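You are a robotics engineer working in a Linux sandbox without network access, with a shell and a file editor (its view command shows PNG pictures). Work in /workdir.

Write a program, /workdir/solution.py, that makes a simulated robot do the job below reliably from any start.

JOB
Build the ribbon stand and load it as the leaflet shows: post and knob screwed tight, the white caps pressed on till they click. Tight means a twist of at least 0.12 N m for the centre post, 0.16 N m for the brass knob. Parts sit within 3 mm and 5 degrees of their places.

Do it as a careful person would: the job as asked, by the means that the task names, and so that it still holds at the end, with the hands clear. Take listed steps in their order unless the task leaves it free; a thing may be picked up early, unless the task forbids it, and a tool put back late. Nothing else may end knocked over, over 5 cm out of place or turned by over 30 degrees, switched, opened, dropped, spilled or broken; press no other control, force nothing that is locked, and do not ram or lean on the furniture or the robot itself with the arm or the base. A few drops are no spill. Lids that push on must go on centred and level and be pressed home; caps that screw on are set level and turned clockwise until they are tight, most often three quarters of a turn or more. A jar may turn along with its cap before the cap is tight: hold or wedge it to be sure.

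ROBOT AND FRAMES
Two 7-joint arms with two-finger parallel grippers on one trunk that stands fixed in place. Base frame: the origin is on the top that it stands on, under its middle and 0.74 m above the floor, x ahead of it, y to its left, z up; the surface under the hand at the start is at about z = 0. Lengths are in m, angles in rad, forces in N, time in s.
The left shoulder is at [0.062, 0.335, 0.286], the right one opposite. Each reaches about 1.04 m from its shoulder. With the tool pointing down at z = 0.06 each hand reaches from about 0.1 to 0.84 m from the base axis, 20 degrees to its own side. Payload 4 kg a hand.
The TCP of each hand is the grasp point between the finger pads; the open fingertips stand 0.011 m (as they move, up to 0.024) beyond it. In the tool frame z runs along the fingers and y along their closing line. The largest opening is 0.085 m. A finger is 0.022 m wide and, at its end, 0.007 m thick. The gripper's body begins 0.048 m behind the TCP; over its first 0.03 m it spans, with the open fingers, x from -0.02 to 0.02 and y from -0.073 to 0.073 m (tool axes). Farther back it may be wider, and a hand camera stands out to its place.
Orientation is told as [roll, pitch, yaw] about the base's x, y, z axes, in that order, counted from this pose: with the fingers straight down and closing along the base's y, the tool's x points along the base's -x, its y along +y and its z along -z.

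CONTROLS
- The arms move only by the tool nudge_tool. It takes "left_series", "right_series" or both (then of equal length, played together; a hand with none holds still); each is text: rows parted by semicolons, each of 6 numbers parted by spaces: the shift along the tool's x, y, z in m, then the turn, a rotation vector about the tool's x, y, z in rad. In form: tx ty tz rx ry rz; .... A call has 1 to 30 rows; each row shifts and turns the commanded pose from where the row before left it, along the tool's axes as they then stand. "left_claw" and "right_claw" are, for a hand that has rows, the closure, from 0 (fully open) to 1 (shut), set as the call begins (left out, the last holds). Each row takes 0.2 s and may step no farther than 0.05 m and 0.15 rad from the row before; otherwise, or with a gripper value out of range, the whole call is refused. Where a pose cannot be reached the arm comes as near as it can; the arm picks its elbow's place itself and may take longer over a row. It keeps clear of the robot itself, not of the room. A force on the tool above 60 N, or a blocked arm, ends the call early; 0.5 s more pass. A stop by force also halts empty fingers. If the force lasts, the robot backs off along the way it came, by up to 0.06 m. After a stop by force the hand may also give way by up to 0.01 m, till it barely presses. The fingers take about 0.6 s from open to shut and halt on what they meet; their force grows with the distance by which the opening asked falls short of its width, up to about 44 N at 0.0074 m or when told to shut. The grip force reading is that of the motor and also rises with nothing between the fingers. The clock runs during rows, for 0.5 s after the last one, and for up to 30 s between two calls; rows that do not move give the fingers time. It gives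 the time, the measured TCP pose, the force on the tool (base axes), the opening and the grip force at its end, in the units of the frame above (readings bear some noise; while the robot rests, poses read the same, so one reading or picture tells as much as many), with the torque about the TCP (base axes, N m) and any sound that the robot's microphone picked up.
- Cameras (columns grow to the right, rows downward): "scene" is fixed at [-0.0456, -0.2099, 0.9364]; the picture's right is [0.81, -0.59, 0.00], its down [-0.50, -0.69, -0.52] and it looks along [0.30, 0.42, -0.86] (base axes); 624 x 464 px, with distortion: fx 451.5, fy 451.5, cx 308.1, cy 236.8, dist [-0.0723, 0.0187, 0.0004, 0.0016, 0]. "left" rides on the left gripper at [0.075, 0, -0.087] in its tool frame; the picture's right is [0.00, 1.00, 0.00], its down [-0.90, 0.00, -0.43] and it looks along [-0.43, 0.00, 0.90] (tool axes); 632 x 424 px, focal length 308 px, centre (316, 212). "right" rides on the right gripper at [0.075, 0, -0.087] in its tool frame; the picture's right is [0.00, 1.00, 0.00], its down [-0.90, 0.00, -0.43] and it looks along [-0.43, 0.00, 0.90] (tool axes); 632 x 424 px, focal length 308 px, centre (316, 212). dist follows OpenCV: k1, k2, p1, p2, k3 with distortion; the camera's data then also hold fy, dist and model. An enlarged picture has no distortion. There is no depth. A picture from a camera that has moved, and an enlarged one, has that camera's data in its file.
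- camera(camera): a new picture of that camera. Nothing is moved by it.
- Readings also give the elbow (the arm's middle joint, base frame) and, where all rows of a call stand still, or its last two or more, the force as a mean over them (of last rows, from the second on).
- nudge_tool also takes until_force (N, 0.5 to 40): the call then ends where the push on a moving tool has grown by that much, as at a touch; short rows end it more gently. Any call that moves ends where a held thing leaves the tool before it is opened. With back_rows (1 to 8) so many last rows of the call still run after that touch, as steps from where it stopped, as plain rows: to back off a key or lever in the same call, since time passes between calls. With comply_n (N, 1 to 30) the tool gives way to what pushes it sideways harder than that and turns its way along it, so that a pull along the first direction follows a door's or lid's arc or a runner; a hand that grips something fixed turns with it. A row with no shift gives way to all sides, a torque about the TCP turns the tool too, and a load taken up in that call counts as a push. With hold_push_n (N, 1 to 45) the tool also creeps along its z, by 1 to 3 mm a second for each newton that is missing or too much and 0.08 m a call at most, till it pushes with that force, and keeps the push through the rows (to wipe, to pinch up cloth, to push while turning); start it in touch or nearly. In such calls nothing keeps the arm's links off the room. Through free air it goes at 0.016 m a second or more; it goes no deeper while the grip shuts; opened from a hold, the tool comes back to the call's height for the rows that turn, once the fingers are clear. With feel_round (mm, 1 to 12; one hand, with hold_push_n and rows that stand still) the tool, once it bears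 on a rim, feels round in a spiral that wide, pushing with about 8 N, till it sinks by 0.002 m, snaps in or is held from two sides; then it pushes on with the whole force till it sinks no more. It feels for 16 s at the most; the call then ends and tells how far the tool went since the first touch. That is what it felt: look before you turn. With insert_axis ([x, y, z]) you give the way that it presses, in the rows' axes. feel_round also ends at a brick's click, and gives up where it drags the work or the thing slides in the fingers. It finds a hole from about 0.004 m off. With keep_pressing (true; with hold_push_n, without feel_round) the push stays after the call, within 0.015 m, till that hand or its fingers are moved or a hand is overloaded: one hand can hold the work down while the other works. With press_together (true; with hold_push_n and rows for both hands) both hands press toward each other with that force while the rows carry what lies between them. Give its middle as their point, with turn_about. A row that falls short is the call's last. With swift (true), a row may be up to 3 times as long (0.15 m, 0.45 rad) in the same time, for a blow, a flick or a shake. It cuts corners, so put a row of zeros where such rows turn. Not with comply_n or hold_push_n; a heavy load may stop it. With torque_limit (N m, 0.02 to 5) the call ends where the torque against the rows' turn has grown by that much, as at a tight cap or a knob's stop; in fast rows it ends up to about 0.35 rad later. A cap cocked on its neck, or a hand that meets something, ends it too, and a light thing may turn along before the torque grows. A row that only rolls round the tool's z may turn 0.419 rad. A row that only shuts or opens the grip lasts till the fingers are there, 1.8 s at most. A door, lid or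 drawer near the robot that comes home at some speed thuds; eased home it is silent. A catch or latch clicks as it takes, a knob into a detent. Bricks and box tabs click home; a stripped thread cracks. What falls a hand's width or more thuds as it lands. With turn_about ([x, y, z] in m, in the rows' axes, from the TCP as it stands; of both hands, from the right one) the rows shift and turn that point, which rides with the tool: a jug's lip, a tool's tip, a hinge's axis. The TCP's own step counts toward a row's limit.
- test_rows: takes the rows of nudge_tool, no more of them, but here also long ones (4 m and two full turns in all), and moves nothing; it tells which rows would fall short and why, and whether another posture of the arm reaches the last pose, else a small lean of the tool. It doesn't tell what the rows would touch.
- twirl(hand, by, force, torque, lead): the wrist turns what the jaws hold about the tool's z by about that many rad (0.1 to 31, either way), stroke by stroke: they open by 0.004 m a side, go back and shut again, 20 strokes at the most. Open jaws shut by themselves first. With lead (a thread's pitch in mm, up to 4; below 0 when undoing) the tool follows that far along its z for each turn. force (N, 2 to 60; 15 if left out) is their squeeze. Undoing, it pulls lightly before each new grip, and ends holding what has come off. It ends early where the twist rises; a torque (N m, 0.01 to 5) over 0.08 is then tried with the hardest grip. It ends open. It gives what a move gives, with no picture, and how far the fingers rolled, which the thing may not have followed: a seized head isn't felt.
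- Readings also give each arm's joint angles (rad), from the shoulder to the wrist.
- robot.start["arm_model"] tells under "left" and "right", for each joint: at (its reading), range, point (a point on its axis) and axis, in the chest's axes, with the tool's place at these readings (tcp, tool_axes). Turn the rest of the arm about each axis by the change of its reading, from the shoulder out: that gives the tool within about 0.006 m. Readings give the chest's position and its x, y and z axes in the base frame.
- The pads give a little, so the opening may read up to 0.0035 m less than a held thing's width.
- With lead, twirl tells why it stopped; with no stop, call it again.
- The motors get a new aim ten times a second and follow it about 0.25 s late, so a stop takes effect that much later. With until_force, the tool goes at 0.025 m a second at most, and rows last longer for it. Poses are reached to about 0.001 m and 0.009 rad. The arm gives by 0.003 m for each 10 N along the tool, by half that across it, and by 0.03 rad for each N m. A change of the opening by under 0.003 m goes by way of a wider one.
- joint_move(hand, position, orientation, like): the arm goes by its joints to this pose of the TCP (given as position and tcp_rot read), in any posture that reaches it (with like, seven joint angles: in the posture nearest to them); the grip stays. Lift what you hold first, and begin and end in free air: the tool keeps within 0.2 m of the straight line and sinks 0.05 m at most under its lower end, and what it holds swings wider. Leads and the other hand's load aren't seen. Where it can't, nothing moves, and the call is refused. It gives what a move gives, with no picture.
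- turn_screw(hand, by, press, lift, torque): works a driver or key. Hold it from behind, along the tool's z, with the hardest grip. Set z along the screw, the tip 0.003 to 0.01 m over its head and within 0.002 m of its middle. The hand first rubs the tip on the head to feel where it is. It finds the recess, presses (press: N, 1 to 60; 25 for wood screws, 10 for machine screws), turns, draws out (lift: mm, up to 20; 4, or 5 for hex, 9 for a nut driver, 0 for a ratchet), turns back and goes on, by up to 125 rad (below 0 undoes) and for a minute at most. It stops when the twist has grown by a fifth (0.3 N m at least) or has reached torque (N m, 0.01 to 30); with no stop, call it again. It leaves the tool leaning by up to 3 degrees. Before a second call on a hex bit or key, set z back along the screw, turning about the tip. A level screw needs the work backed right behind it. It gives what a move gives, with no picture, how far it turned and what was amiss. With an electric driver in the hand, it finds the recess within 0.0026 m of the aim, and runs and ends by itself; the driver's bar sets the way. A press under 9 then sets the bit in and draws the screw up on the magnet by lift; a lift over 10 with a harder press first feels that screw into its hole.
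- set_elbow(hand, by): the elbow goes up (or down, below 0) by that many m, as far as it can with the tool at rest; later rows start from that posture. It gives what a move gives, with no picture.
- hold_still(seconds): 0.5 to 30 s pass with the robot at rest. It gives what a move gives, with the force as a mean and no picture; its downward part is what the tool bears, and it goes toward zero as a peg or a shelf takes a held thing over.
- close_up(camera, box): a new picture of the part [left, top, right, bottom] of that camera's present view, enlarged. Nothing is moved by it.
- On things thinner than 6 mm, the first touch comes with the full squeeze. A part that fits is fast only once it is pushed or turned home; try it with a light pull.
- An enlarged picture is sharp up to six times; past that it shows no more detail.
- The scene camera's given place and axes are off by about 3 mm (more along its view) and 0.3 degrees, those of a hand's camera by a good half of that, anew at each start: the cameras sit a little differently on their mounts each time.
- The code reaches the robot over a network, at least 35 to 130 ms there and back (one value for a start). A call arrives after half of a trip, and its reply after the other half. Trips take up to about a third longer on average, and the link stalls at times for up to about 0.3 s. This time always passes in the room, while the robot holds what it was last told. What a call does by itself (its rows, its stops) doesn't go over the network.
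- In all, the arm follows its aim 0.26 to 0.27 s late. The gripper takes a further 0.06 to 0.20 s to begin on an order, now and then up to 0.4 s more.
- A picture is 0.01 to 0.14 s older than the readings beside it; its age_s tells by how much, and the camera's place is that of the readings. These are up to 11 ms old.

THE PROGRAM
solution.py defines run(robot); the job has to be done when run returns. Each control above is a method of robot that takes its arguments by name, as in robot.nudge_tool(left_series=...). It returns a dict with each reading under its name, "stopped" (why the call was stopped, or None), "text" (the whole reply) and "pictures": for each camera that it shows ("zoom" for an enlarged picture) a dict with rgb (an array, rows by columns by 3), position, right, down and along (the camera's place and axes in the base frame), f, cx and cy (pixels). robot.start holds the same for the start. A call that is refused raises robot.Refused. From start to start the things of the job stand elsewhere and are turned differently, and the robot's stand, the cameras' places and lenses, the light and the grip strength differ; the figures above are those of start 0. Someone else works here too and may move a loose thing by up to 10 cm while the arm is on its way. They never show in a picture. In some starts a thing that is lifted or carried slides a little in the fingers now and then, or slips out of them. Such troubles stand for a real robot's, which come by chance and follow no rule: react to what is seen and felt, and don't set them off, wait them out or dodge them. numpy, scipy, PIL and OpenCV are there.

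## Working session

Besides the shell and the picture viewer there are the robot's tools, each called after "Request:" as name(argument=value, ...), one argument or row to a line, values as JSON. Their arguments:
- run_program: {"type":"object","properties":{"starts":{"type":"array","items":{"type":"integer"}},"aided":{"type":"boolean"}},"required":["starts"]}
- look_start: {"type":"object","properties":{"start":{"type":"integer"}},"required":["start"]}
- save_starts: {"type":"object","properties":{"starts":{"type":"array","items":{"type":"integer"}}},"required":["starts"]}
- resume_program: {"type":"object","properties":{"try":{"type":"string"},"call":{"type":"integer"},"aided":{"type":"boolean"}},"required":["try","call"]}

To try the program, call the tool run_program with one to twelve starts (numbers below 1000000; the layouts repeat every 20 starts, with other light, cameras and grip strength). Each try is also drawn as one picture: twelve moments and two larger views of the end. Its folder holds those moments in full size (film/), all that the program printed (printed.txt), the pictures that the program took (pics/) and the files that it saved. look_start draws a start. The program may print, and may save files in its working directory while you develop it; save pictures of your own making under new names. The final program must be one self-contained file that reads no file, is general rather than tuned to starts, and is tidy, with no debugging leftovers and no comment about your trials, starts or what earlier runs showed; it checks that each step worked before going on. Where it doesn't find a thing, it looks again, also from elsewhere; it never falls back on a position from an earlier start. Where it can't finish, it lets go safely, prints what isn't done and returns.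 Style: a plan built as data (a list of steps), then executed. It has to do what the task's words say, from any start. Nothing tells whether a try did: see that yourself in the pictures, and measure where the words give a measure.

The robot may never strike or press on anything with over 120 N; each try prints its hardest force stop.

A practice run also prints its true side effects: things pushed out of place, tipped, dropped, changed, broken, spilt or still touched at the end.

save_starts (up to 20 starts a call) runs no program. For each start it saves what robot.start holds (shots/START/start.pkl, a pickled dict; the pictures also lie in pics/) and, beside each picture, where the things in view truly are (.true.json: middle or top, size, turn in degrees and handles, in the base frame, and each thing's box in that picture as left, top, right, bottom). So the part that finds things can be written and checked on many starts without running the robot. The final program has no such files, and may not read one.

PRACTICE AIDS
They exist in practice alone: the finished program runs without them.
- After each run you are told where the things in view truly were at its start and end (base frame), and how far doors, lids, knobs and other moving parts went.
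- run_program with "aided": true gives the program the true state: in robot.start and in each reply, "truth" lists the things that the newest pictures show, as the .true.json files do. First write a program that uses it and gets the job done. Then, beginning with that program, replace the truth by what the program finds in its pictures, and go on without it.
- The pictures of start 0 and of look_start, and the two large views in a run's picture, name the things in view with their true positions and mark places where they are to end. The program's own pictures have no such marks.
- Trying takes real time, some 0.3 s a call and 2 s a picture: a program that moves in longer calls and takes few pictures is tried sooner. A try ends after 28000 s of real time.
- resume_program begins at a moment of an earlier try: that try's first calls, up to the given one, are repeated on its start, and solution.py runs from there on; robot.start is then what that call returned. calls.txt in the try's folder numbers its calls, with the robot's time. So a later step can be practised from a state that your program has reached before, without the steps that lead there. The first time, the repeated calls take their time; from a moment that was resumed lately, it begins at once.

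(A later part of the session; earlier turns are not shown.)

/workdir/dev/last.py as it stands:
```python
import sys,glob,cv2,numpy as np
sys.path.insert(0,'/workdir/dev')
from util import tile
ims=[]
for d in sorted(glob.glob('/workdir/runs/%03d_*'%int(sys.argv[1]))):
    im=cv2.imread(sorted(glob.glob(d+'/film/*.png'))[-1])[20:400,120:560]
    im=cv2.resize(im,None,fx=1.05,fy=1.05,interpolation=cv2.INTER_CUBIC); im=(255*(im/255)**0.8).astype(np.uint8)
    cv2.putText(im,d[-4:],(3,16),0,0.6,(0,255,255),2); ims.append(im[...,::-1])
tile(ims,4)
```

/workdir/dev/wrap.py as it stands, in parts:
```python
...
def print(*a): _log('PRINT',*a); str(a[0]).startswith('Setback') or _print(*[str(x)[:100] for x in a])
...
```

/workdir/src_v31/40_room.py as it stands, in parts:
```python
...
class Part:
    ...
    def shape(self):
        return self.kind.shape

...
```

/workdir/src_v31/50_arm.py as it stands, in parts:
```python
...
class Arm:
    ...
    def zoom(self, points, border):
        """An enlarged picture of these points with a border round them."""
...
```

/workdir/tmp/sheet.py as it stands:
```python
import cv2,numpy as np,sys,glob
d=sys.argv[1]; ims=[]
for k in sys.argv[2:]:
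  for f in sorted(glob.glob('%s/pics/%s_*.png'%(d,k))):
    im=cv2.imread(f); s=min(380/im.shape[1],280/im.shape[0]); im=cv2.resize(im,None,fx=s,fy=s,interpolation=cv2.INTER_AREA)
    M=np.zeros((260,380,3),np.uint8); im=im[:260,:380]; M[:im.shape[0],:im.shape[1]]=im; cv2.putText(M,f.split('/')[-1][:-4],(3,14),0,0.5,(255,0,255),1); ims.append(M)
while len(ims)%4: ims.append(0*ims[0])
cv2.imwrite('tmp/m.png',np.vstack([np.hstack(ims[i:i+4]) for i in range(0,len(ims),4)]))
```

Request:
run_program(
  starts=[1021,1023,1025,1026,1028,1030,1034,1037],
  aided=false,
)

```text
start 1021: the program ran to its end; ended at 1837 s after 881 calls; force stops 0; side effects: none; picture: runs/048_start1021/film.png
truly, at the start (base frame, m): stand peg middle [0.42, 0.57, 0.076], turned -90.0 degrees; stand peg middle [0.42, 0.52, 0.076], turned -90.0 degrees; stand peg middle [0.42, 0.47, 0.076], turned -90.0 degrees; ribbon spool middle [0.393, 0.098, 0.02], turned -153.0 degrees; ribbon spool middle [0.2, -0.071, 0.02], turned -30.0 degrees; ribbon spool middle [0.406, -0.016, 0.02], turned 40.0 degrees; tape roll middle [0.443, -0.194, 0.013], turned 119.0 degrees; tape roll middle [0.175, 0.293, 0.017], turned -33.0 degrees; tape roll middle [0.563, -0.073, 0.013], turned -113.0 degrees; twine bobbin middle [0.091, 0.087, 0.013], turned -115.0 degrees; twine bobbin middle [0.158, 0.014, 0.013], turned 32.0 degrees; twine bobbin middle [0.285, -0.001, 0.02], turned 100.0 degrees; top plate middle [0.289, 0.532, 0.027], turned -80.0 degrees; centre post middle [0.42, 0.415, 0.066], turned -90.0 degrees; peg cap middle [0.111, 0.482, 0.01], turned -160.0 degrees; peg cap middle [0.296, 0.075, 0.017], turned -169.0 degrees
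truly, at the end (base frame, m): stand peg middle [0.371, 0.25, 0.076], turned -148.0 degrees; stand peg middle [0.288, 0.299, 0.076], turned -59.0 degrees; stand peg middle [0.287, 0.202, 0.076], turned -104.0 degrees; ribbon spool middle [0.371, 0.25, 0.072], turned -33.0 degrees; ribbon spool middle [0.371, 0.251, 0.098], turned -20.0 degrees; tape roll middle [0.288, 0.298, 0.046], turned 149.0 degrees; tape roll middle [0.287, 0.297, 0.072], turned -76.0 degrees; tape roll middle [0.288, 0.299, 0.098], turned -38.0 degrees; twine bobbin middle [0.286, 0.202, 0.046], turned 171.0 degrees; twine bobbin middle [0.287, 0.201, 0.072], turned -44.0 degrees; twine bobbin middle [0.287, 0.201, 0.098], turned 144.0 degrees; top plate middle [0.329, 0.25, 0.121], turned -90.0 degrees; centre post middle [0.315, 0.25, 0.086], turned -97.0 degrees; peg cap middle [0.371, 0.25, 0.138], turned 142.0 degrees; peg cap middle [0.287, 0.202, 0.138], turned -169.0 degrees; peg cap middle [0.288, 0.299, 0.138], turned -116.0 degrees
Setback: the brown post slipped out of the fingers.
The ribbon stand is built and loaded.

start 1023: the program ran to its end; ended at 1944 s after 1079 calls; force stops 0; side effects: none; picture: runs/048_start1023/film.png
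truly, at the start (base frame, m): stand peg middle [0.42, 0.27, 0.076], turned -90.0 degrees; stand peg middle [0.42, 0.22, 0.076], turned -90.0 degrees; stand peg middle [0.42, 0.17, 0.076], turned -90.0 degrees; ribbon spool middle [0.254, -0.495, 0.013], turned -21.0 degrees; ribbon spool middle [0.405, -0.423, 0.02], turned -23.0 degrees; ribbon spool middle [0.431, -0.22, 0.02], turned -31.0 degrees; tape roll middle [0.137, -0.145, 0.013], turned 127.0 degrees; tape roll middle [0.178, -0.034, 0.017], turned -174.0 degrees; tape roll middle [0.316, -0.303, 0.02], turned -35.0 degrees; twine bobbin middle [0.437, -0.326, 0.02], turned -174.0 degrees; twine bobbin middle [0.345, -0.197, 0.02], turned -65.0 degrees; twine bobbin middle [0.588, -0.299, 0.013], turned 100.0 degrees; top plate middle [0.289, 0.232, 0.027], turned -80.0 degrees; centre post middle [0.42, 0.115, 0.066], turned -90.0 degrees; peg cap middle [0.318, 0.081, 0.017], turned 2.0 degrees; peg cap middle [0.53, 0.248, 0.01], turned -103.0 degrees
truly, at the end (base frame, m): stand peg middle [0.371, -0.052, 0.076], turned -79.0 degrees; ribbon spool middle [0.37, -0.051, 0.046], turned 6.0 degrees; ribbon spool middle [0.372, -0.051, 0.072], turned -23.0 degrees; ribbon spool middle [0.371, -0.052, 0.098], turned -75.0 degrees; tape roll middle [0.287, -0.001, 0.046], turned 156.0 degrees; tape roll middle [0.288, -0.001, 0.072], turned -29.0 degrees; tape roll middle [0.288, -0.001, 0.098], turned 24.0 degrees; twine bobbin middle [0.287, -0.098, 0.046], turned -99.0 degrees; twine bobbin middle [0.286, -0.098, 0.072], turned -80.0 degrees; twine bobbin middle [0.285, -0.097, 0.098], turned -170.0 degrees; top plate middle [0.329, -0.051, 0.121], turned -94.0 degrees; centre post middle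 [0.315, -0.05, 0.086], turned -87.0 degrees; peg cap middle [0.284, -0.096, 0.138], turned -3.0 degrees; peg cap middle [0.371, -0.053, 0.138], turned -58.0 degrees; peg cap middle [0.29, 0.001, 0.138], turned -111.0 degrees; brass knob middle [0.315, -0.05, 0.137], turned -164.0 degrees
Setback: the brass knob slipped out of the fingers.
No click was heard from the white cap, so only its height tells whether it is home.
Setback: the white cap is not seen in its place.
The ribbon stand is built and loaded.

start 1025: the program ran to its end; ended at 1631 s after 883 calls; force stops 0; side effects: none; picture: runs/048_start1025/film.png
truly, at the start (base frame, m): stand peg middle [0.42, 0.27, 0.076], turned -90.0 degrees; stand peg middle [0.42, 0.22, 0.076], turned -90.0 degrees; stand peg middle [0.42, 0.17, 0.076], turned -90.0 degrees; ribbon spool middle [0.445, -0.506, 0.013], turned 62.0 degrees; ribbon spool middle [0.533, -0.456, 0.013], turned 26.0 degrees; ribbon spool middle [0.122, -0.122, 0.013], turned -107.0 degrees; tape roll middle [0.249, -0.449, 0.017], turned 104.0 degrees; tape roll middle [0.422, -0.205, 0.02], turned 140.0 degrees; tape roll middle [0.383, -0.349, 0.02], turned 76.0 degrees; twine bobbin middle [0.527, -0.316, 0.013], turned -166.0 degrees; twine bobbin middle [0.315, -0.318, 0.02], turned 89.0 degrees; twine bobbin middle [0.206, -0.362, 0.02], turned -138.0 degrees; top plate middle [0.289, 0.232, 0.027], turned -80.0 degrees; centre post middle [0.42, 0.115, 0.066], turned -90.0 degrees; peg cap middle [0.506, 0.228, 0.01], turned -10.0 degrees; peg cap middle [0.548, 0.265, 0.01], turned -119.0 degrees
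truly, at the end (base frame, m): stand peg middle [0.371, -0.05, 0.076], turned -34.0 degrees; stand peg middle [0.287, -0.001, 0.076], turned -78.0 degrees; stand peg middle [0.287, -0.098, 0.076], turned -93.0 degrees; ribbon spool middle [0.371, -0.05, 0.046], turned 46.0 degrees; ribbon spool middle [0.371, -0.049, 0.072], turned -4.0 degrees; ribbon spool middle [0.371, -0.049, 0.098], turned -121.0 degrees; tape roll middle [0.286, -0.002, 0.046], turned 115.0 degrees; tape roll middle [0.287, -0.001, 0.072], turned -86.0 degrees; tape roll middle [0.287, -0.001, 0.098], turned 105.0 degrees; twine bobbin middle [0.287, -0.099, 0.046], turned -122.0 degrees; twine bobbin middle [0.287, -0.098, 0.072], turned 74.0 degrees; twine bobbin middle [0.288, -0.099, 0.098], turned 177.0 degrees; top plate middle [0.329, -0.05, 0.121], turned -91.0 degrees; centre post middle [0.315, -0.05, 0.086], turned -90.0 degrees; peg cap middle [0.371, -0.05, 0.138], turned 33.0 degrees; peg cap middle [0.287, -0.001, 0.138], turned -120.0 degrees
Setback: the brown plate does not go onto its seat.
The ribbon stand is built and loaded.

start 1026: the program ran to its end; ended at 1645 s after 831 calls; force stops 0; side effects: none; picture: runs/048_start1026/film.png
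truly, at the start (base frame, m): stand peg middle [0.42, 0.57, 0.076], turned -90.0 degrees; stand peg middle [0.42, 0.52, 0.076], turned -90.0 degrees; stand peg middle [0.42, 0.47, 0.076], turned -90.0 degrees; ribbon spool middle [0.396, 0.019, 0.02], turned -118.0 degrees; ribbon spool middle [0.354, -0.154, 0.017], turned 26.0 degrees; ribbon spool middle [0.151, 0.132, 0.013], turned 163.0 degrees; tape roll middle [0.473, -0.128, 0.018], turned -100.0 degrees; tape roll middle [0.237, -0.093, 0.02], turned 160.0 degrees; tape roll middle [0.562, 0.003, 0.013], turned -128.0 degrees; twine bobbin middle [0.377, 0.103, 0.02], turned 51.0 degrees; twine bobbin middle [0.351, -0.074, 0.02], turned -33.0 degrees; twine bobbin middle [0.255, 0.09, 0.02], turned 142.0 degrees; top plate middle [0.289, 0.532, 0.027], turned -80.0 degrees; centre post middle [0.42, 0.415, 0.066], turned -90.0 degrees; peg cap middle [0.439, 0.156, 0.017], turned -88.0 degrees; peg cap middle [0.13, 0.405, 0.01], turned 169.0 degrees
truly, at the end (base frame, m): stand peg middle [0.371, 0.25, 0.076], turned -147.0 degrees; stand peg middle [0.287, 0.299, 0.076], turned -57.0 degrees; ribbon spool middle [0.372, 0.25, 0.046], turned -163.0 degrees; ribbon spool middle [0.371, 0.251, 0.072], turned -19.0 degrees; ribbon spool middle [0.371, 0.252, 0.098], turned 163.0 degrees; tape roll middle [0.288, 0.3, 0.046], turned -174.0 degrees; tape roll middle [0.288, 0.298, 0.072], turned 115.0 degrees; tape roll middle [0.288, 0.299, 0.098], turned -137.0 degrees; twine bobbin middle [0.287, 0.201, 0.046], turned -84.0 degrees; twine bobbin middle [0.288, 0.202, 0.072], turned -27.0 degrees; twine bobbin middle [0.288, 0.202, 0.098], turned 143.0 degrees; top plate middle [0.329, 0.25, 0.121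], turned -91.0 degrees; centre post middle [0.315, 0.25, 0.086], turned -90.0 degrees; peg cap middle [0.287, 0.202, 0.138], turned -87.0 degrees; peg cap middle [0.371, 0.25, 0.138], turned 124.0 degrees; peg cap middle [0.287, 0.299, 0.138], turned -44.0 degrees
The ribbon stand is built and loaded.

start 1028: the program ran to its end; ended at 1632 s after 845 calls; force stops 0; side effects: none; picture: runs/048_start1028/film.png
truly, at the start (base frame, m): stand peg middle [0.42, 0.47, 0.076], turned -90.0 degrees; stand peg middle [0.42, 0.42, 0.076], turned -90.0 degrees; stand peg middle [0.42, 0.37, 0.076], turned -90.0 degrees; ribbon spool middle [0.504, -0.222, 0.013], turned 106.0 degrees; ribbon spool middle [0.174, 0.004, 0.017], turned -61.0 degrees; ribbon spool middle [0.37, -0.269, 0.013], turned 99.0 degrees; tape roll middle [0.144, -0.22, 0.013], turned 147.0 degrees; tape roll middle [0.168, 0.218, 0.013], turned 91.0 degrees; tape roll middle [0.263, 0.006, 0.02], turned -44.0 degrees; twine bobbin middle [0.445, 0.1, 0.02], turned 12.0 degrees; twine bobbin middle [0.205, -0.079, 0.02], turned -117.0 degrees; twine bobbin middle [0.286, -0.109, 0.02], turned -20.0 degrees; top plate middle [0.289, 0.432, 0.027], turned -80.0 degrees; centre post middle [0.42, 0.315, 0.066], turned -90.0 degrees; peg cap middle [0.559, 0.502, 0.01], turned 64.0 degrees; peg cap middle [0.212, 0.33, 0.017], turned 30.0 degrees
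truly, at the end (base frame, m): stand peg middle [0.371, 0.15, 0.076], turned -91.0 degrees; stand peg middle [0.287, 0.199, 0.076], turned -179.0 degrees; stand peg middle [0.287, 0.102, 0.076], turned -134.0 degrees; ribbon spool middle [0.371, 0.151, 0.046], turned -30.0 degrees; ribbon spool middle [0.371, 0.151, 0.072], turned -92.0 degrees; ribbon spool middle [0.371, 0.151, 0.098], turned 160.0 degrees; tape roll middle [0.287, 0.2, 0.046], turned -124.0 degrees; tape roll middle [0.287, 0.2, 0.072], turned 61.0 degrees; tape roll middle [0.288, 0.199, 0.098], turned 1.0 degrees; twine bobbin middle [0.287, 0.101, 0.046], turned 12.0 degrees; twine bobbin middle [0.287, 0.102, 0.072], turned -102.0 degrees; twine bobbin middle [0.288, 0.102, 0.098], turned 86.0 degrees; top plate middle [0.329, 0.151, 0.121], turned -90.0 degrees; centre post middle [0.315, 0.15, 0.086], turned -135.0 degrees; peg cap middle [0.287, 0.199, 0.138], turned 49.0 degrees; peg cap middle [0.287, 0.102, 0.138], turned 90.0 degrees
The ribbon stand is built and loaded.

start 1030: the program ran to its end; ended at 1962 s after 1038 calls; force stops 0; side effects: none; picture: runs/048_start1030/film.png
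truly, at the start (base frame, m): stand peg middle [0.37, 0.42, 0.076], turned -90.0 degrees; stand peg middle [0.37, 0.37, 0.076], turned -90.0 degrees; stand peg middle [0.37, 0.32, 0.076], turned -90.0 degrees; ribbon spool middle [0.139, -0.272, 0.019], turned 91.0 degrees; ribbon spool middle [0.437, -0.196, 0.017], turned 75.0 degrees; ribbon spool middle [0.359, -0.115, 0.02], turned 102.0 degrees; tape roll middle [0.394, -0.333, 0.013], turned 165.0 degrees; tape roll middle [0.119, -0.072, 0.013], turned 116.0 degrees; tape roll middle [0.4, 0.009, 0.02], turned 102.0 degrees; twine bobbin middle [0.269, -0.348, 0.013], turned -32.0 degrees; twine bobbin middle [0.077, -0.172, 0.013], turned -15.0 degrees; twine bobbin middle [0.203, -0.116, 0.02], turned -133.0 degrees; top plate middle [0.239, 0.382, 0.027], turned -80.0 degrees; centre post middle [0.37, 0.265, 0.066], turned -90.0 degrees; peg cap middle [0.427, 0.374, 0.013], turned -45.0 degrees; brass knob middle [0.303, 0.254, 0.019], turned 116.0 degrees
truly, at the end (base frame, m): stand peg middle [0.321, 0.1, 0.076], turned -93.0 degrees; ribbon spool middle [0.32, 0.101, 0.046], turned 92.0 degrees; ribbon spool middle [0.32, 0.101, 0.072], turned -136.0 degrees; ribbon spool middle [0.32, 0.101, 0.098], turned 42.0 degrees; tape roll middle [0.236, 0.149, 0.046], turned 150.0 degrees; tape roll middle [0.237, 0.15, 0.072], turned 176.0 degrees; tape roll middle [0.237, 0.149, 0.098], turned 117.0 degrees; twine bobbin middle [0.237, 0.052, 0.098], turned -73.0 degrees; top plate middle [0.279, 0.1, 0.121], turned -90.0 degrees; peg cap middle [0.237, 0.149, 0.138], turned 34.0 degrees; peg cap middle [0.321, 0.1, 0.138], turned 133.0 degrees; brass knob middle [0.265, 0.1, 0.137], turned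 98.0 degrees; pink t-shirt middle [0.289, -0.475, 0.035], its own corners (two of the hem, then the upper outer ends) [[0.208, -0.47, 0.002], [0.284, -0.452, 0.001], [0.305, -0.573, 0.001], [0.228, -0.402, 0.003]], the middle of its top edge [0.381, -0.528, 0.002], 17% lying open; round rest middle [0.225, 0.38, 0.015], turned -90.0 degrees; peg block middle [0.369, 0.343, 0.02], turned -90.0 degrees; tea towel middle [0.583, -0.532, 0.024], its own corners [[0.498, -0.48, 0.004], [0.573, -0.524, 0.001], [0.647, -0.651, 0.001], [0.528, -0.5, 0.044]], 18% lying open
Setback: the wood peg does not go onto its seat.
The ribbon stand is built and loaded.

start 1034: the program ran to its end; ended at 2493 s after 1261 calls; force stops 0; side effects: none; picture: runs/048_start1034/film.png
truly, at the start (base frame, m): stand peg middle [0.42, 0.57, 0.076], turned -90.0 degrees; stand peg middle [0.42, 0.52, 0.076], turned -90.0 degrees; stand peg middle [0.42, 0.47, 0.076], turned -90.0 degrees; ribbon spool middle [0.577, -0.139, 0.013], turned 79.0 degrees; ribbon spool middle [0.44, 0.112, 0.02], turned 104.0 degrees; ribbon spool middle [0.228, 0.075, 0.02], turned -95.0 degrees; tape roll middle [0.235, -0.116, 0.02], turned -29.0 degrees; tape roll middle [0.305, -0.007, 0.02], turned -117.0 degrees; tape roll middle [0.223, -0.037, 0.02], turned 148.0 degrees; twine bobbin middle [0.18, 0.18, 0.017], turned -16.0 degrees; twine bobbin middle [0.122, -0.01, 0.013], turned 161.0 degrees; twine bobbin middle [0.538, 0.003, 0.013], turned -126.0 degrees; top plate middle [0.289, 0.532, 0.027], turned -80.0 degrees; centre post middle [0.42, 0.415, 0.066], turned -90.0 degrees; peg cap middle [0.269, 0.414, 0.017], turned -15.0 degrees; peg cap middle [0.138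, 0.379, 0.01], turned -54.0 degrees
truly, at the end (base frame, m): stand peg middle [0.371, 0.25, 0.076], turned -150.0 degrees; stand peg middle [0.287, 0.298, 0.076], turned -60.0 degrees; ribbon spool middle [0.371, 0.249, 0.046], turned 33.0 degrees; ribbon spool middle [0.372, 0.249, 0.072], turned 104.0 degrees; ribbon spool middle [0.371, 0.249, 0.098], turned -50.0 degrees; tape roll middle [0.288, 0.298, 0.046], turned -15.0 degrees; tape roll middle [0.288, 0.299, 0.072], turned -116.0 degrees; tape roll middle [0.287, 0.298, 0.098], turned 148.0 degrees; twine bobbin middle [0.287, 0.201, 0.046], turned -75.0 degrees; twine bobbin middle [0.287, 0.201, 0.072], turned 101.0 degrees; twine bobbin middle [0.288, 0.201, 0.098], turned -141.0 degrees; top plate middle [0.33, 0.249, 0.121], turned -90.0 degrees; centre post middle [0.315, 0.25, 0.086], turned -90.0 degrees; peg cap middle [0.287, 0.298, 0.138], turned 0.0 degrees; peg cap middle [0.371, 0.25, 0.138], turned -54.0 degrees; peg cap middle [0.287, 0.202, 0.138], turned 86.0 degrees
Setback: the hands cannot get at the white cap.
Setback: the white cap was not found.
Setback: the white cap is no longer where it was seen.
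Setback: the white cap is no longer where it was seen.
Setback: the white cap is no longer where it was seen.
The ribbon stand is built and loaded.

start 1037: the program ran to its end; ended at 1763 s after 918 calls; force stops 0; side effects: none; picture: runs/048_start1037/film.png
truly, at the start (base frame, m): stand peg middle [0.42, 0.57, 0.076], turned -90.0 degrees; stand peg middle [0.42, 0.52, 0.076], turned -90.0 degrees; stand peg middle [0.42, 0.47, 0.076], turned -90.0 degrees; ribbon spool middle [0.321, -0.033, 0.02], turned -157.0 degrees; ribbon spool middle [0.53, -0.075, 0.013], turned -148.0 degrees; ribbon spool middle [0.297, 0.101, 0.02], turned -14.0 degrees; tape roll middle [0.282, -0.12, 0.02], turned 123.0 degrees; tape roll middle [0.141, 0.121, 0.013], turned -90.0 degrees; tape roll middle [0.457, 0.147, 0.02], turned 179.0 degrees; twine bobbin middle [0.453, 0.075, 0.02], turned 79.0 degrees; twine bobbin middle [0.207, 0.011, 0.02], turned -130.0 degrees; twine bobbin middle [0.123, -0.041, 0.013], turned -27.0 degrees; top plate middle [0.289, 0.532, 0.027], turned -80.0 degrees; centre post middle [0.42, 0.415, 0.066], turned -90.0 degrees; peg cap middle [0.173, 0.228, 0.01], turned 130.0 degrees; peg cap middle [0.097, 0.194, 0.01], turned 170.0 degrees
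truly, at the end (base frame, m): stand peg middle [0.371, 0.25, 0.076], turned -168.0 degrees; stand peg middle [0.287, 0.299, 0.076], turned -58.0 degrees; ribbon spool middle [0.372, 0.251, 0.046], turned -163.0 degrees; ribbon spool middle [0.372, 0.251, 0.072], turned 79.0 degrees; ribbon spool middle [0.371, 0.251, 0.098], turned -35.0 degrees; tape roll middle [0.287, 0.299, 0.046], turned 139.0 degrees; tape roll middle [0.288, 0.3, 0.072], turned -15.0 degrees; tape roll middle [0.288, 0.299, 0.098], turned -151.0 degrees; twine bobbin middle [0.287, 0.201, 0.046], turned 62.0 degrees; twine bobbin middle [0.288, 0.202, 0.072], turned -115.0 degrees; twine bobbin middle [0.288, 0.201, 0.098], turned 19.0 degrees; top plate middle [0.329, 0.25, 0.121], turned -90.0 degrees; centre post middle [0.315, 0.25, 0.086], turned -120.0 degrees; peg cap middle [0.287, 0.201, 0.138], turned 40.0 degrees; peg cap middle [0.371, 0.25, 0.138], turned 129.0 degrees; peg cap middle [0.287, 0.299, 0.138], turned 170.0 degrees
Setback: the pink spool slipped out of the fingers.
The ribbon stand is built and loaded.
```

```bash
cd /workdir && cmp solution.py final_v31.py && echo same; timeout 30 python dev/last.py 48; cp tmp/m.png tmp/ends48.png; N=$(ls runs/048_start1023/pics | grep png | cut -d_ -f1 | sort -n | tail -72 | awk 'NR%3==0' | tr '\n' ' '); timeout 30 python tmp/sheet.py runs/048_start1023 $N; cp tmp/m.png tmp/s1023.png; python -c "
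import numpy as np
for c,s in (((.284,-.096),(-.028,-.0485)),((.371,-.053),(.056,0)),((.29,.001),(-.028,.0485))): print(round(1000*np.hypot(c[0]-.315-s[0],c[1]+.05-s[1]),1))"
```

```text
same
3.9
3.0
3.9
```

View /workdir/tmp/ends48.png

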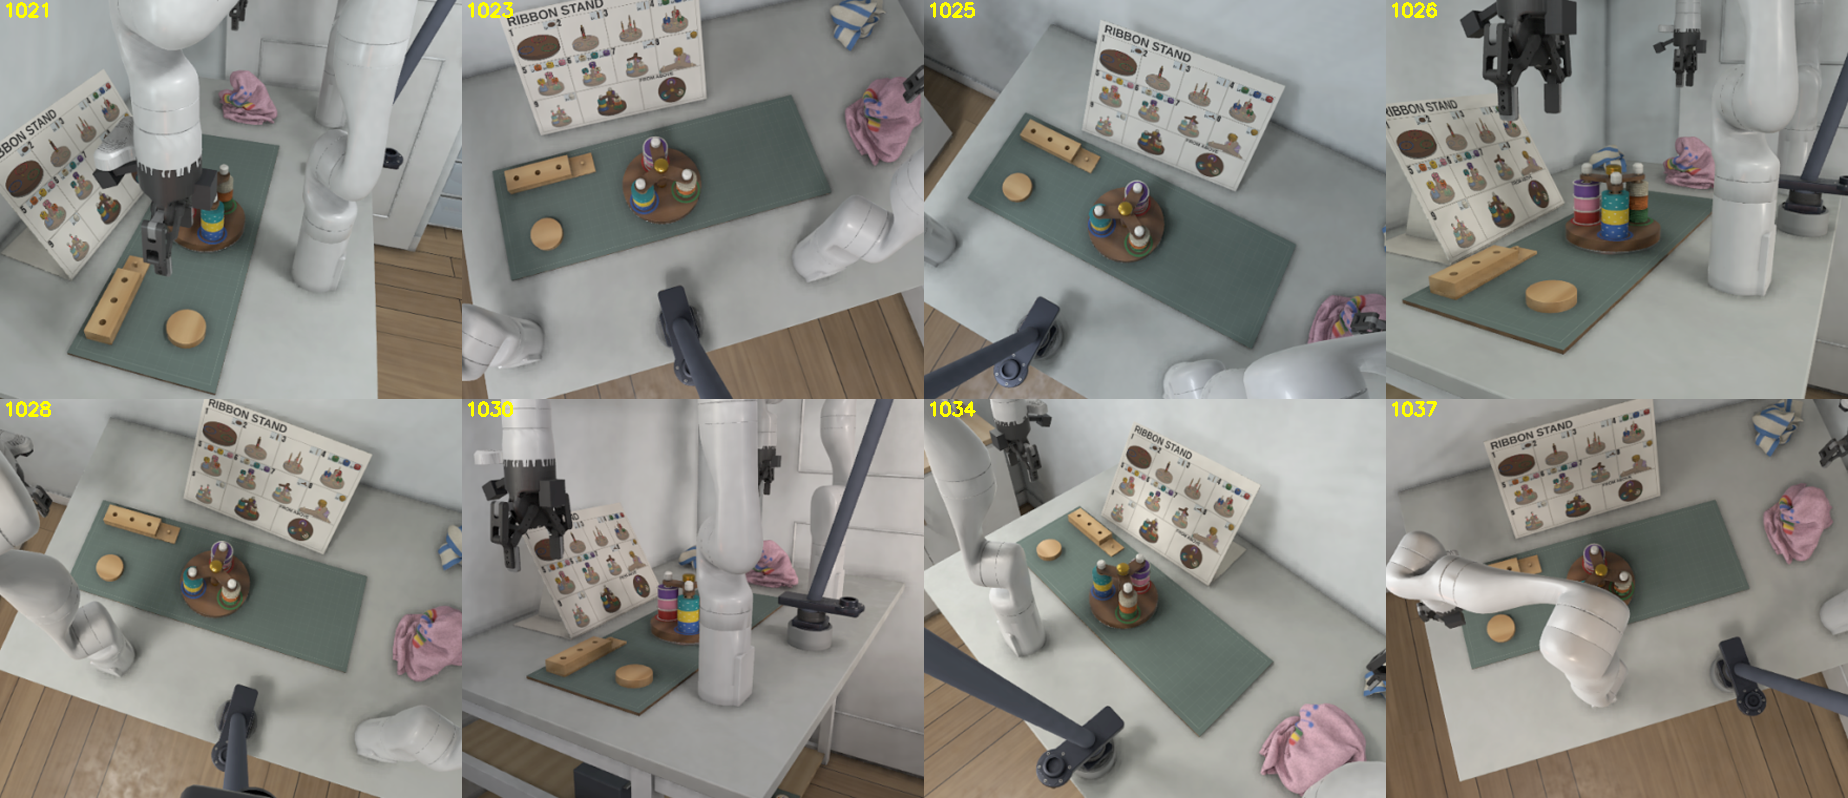

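View /workdir/tmp/s1023.png

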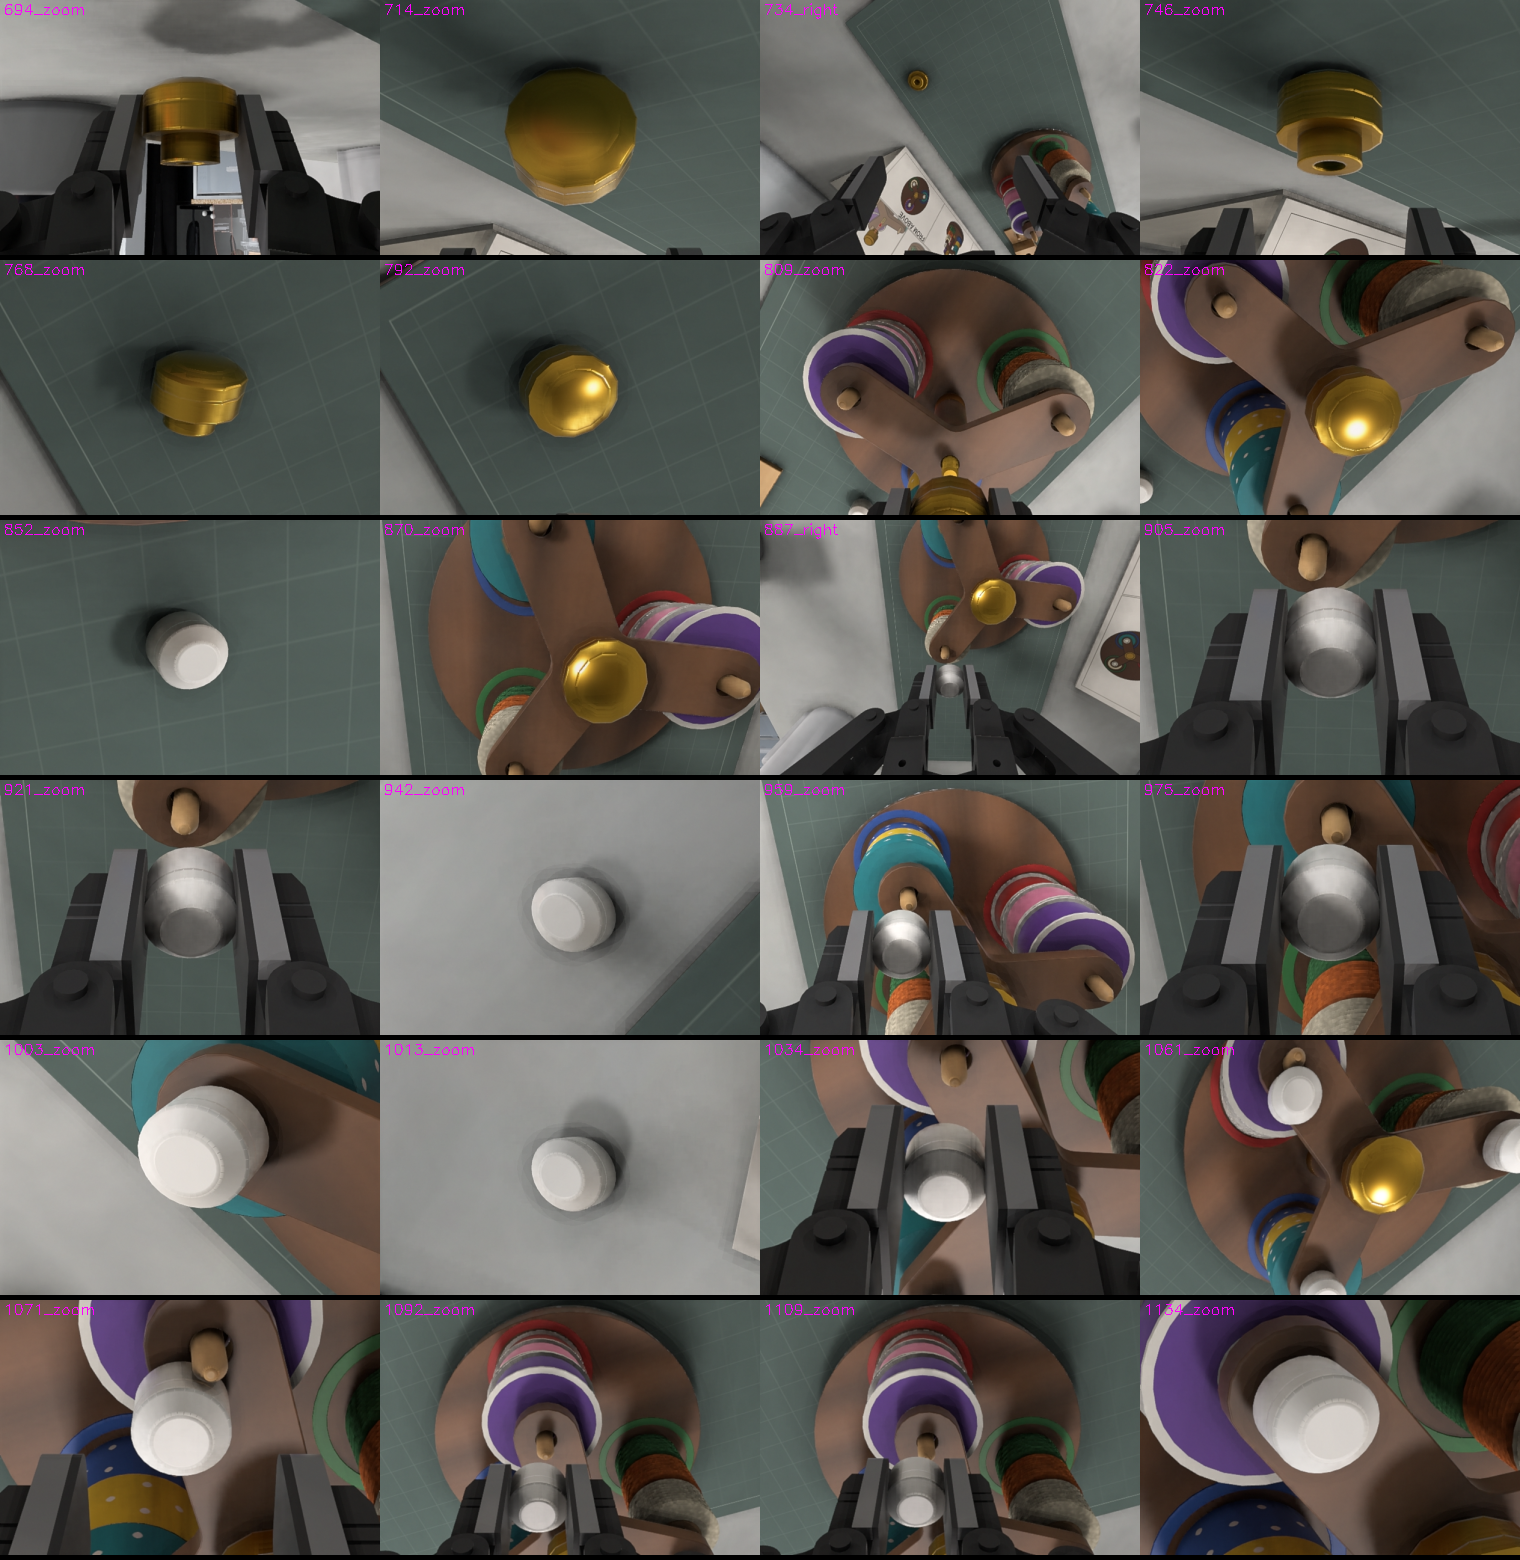

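```bash
cd /workdir && cat > tmp/q.py <<'EOF'
import glob,cv2,numpy as np
rows=[]
for s in (1021,1030,1034,1037):
    F=sorted(glob.glob(f'runs/048_start{s}/pics/*zoom.png'),key=lambda f:int(f.split('/')[-1].split('_')[0]))
    r=[]
    for f in (F[-9],F[-4],F[-3],F[-2],F[-1]):
        im=cv2.imread(f); k=min(300/im.shape[1],230/im.shape[0]); im=cv2.resize(im,None,fx=k,fy=k,interpolation=cv2.INTER_AREA)[:230,:300]
        M=np.zeros((230,300,3),np.uint8); M[:im.shape[0],:im.shape[1]]=im; cv2.putText(M,f'{s} '+f.split('/')[-1][:-9],(3,14),0,0.5,(0,255,255),1); r.append(M)
    rows.append(np.hstack(r))
cv2.imwrite('tmp/q.png',np.vstack(rows))
EOF
timeout 30 python tmp/q.py
```

```text
(no output)
```

View /workdir/tmp/q.png

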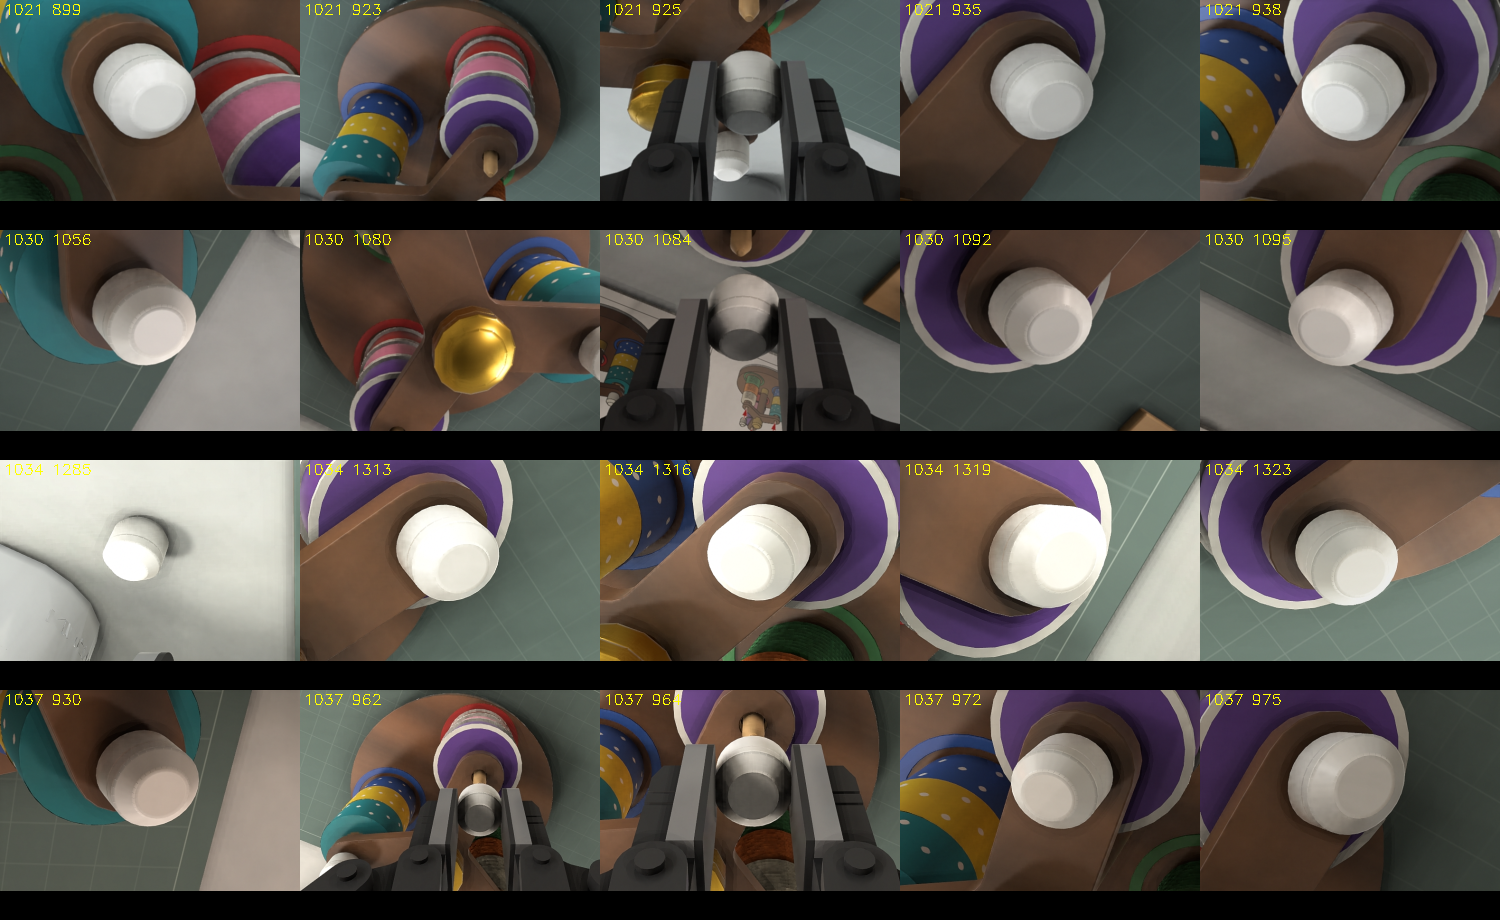

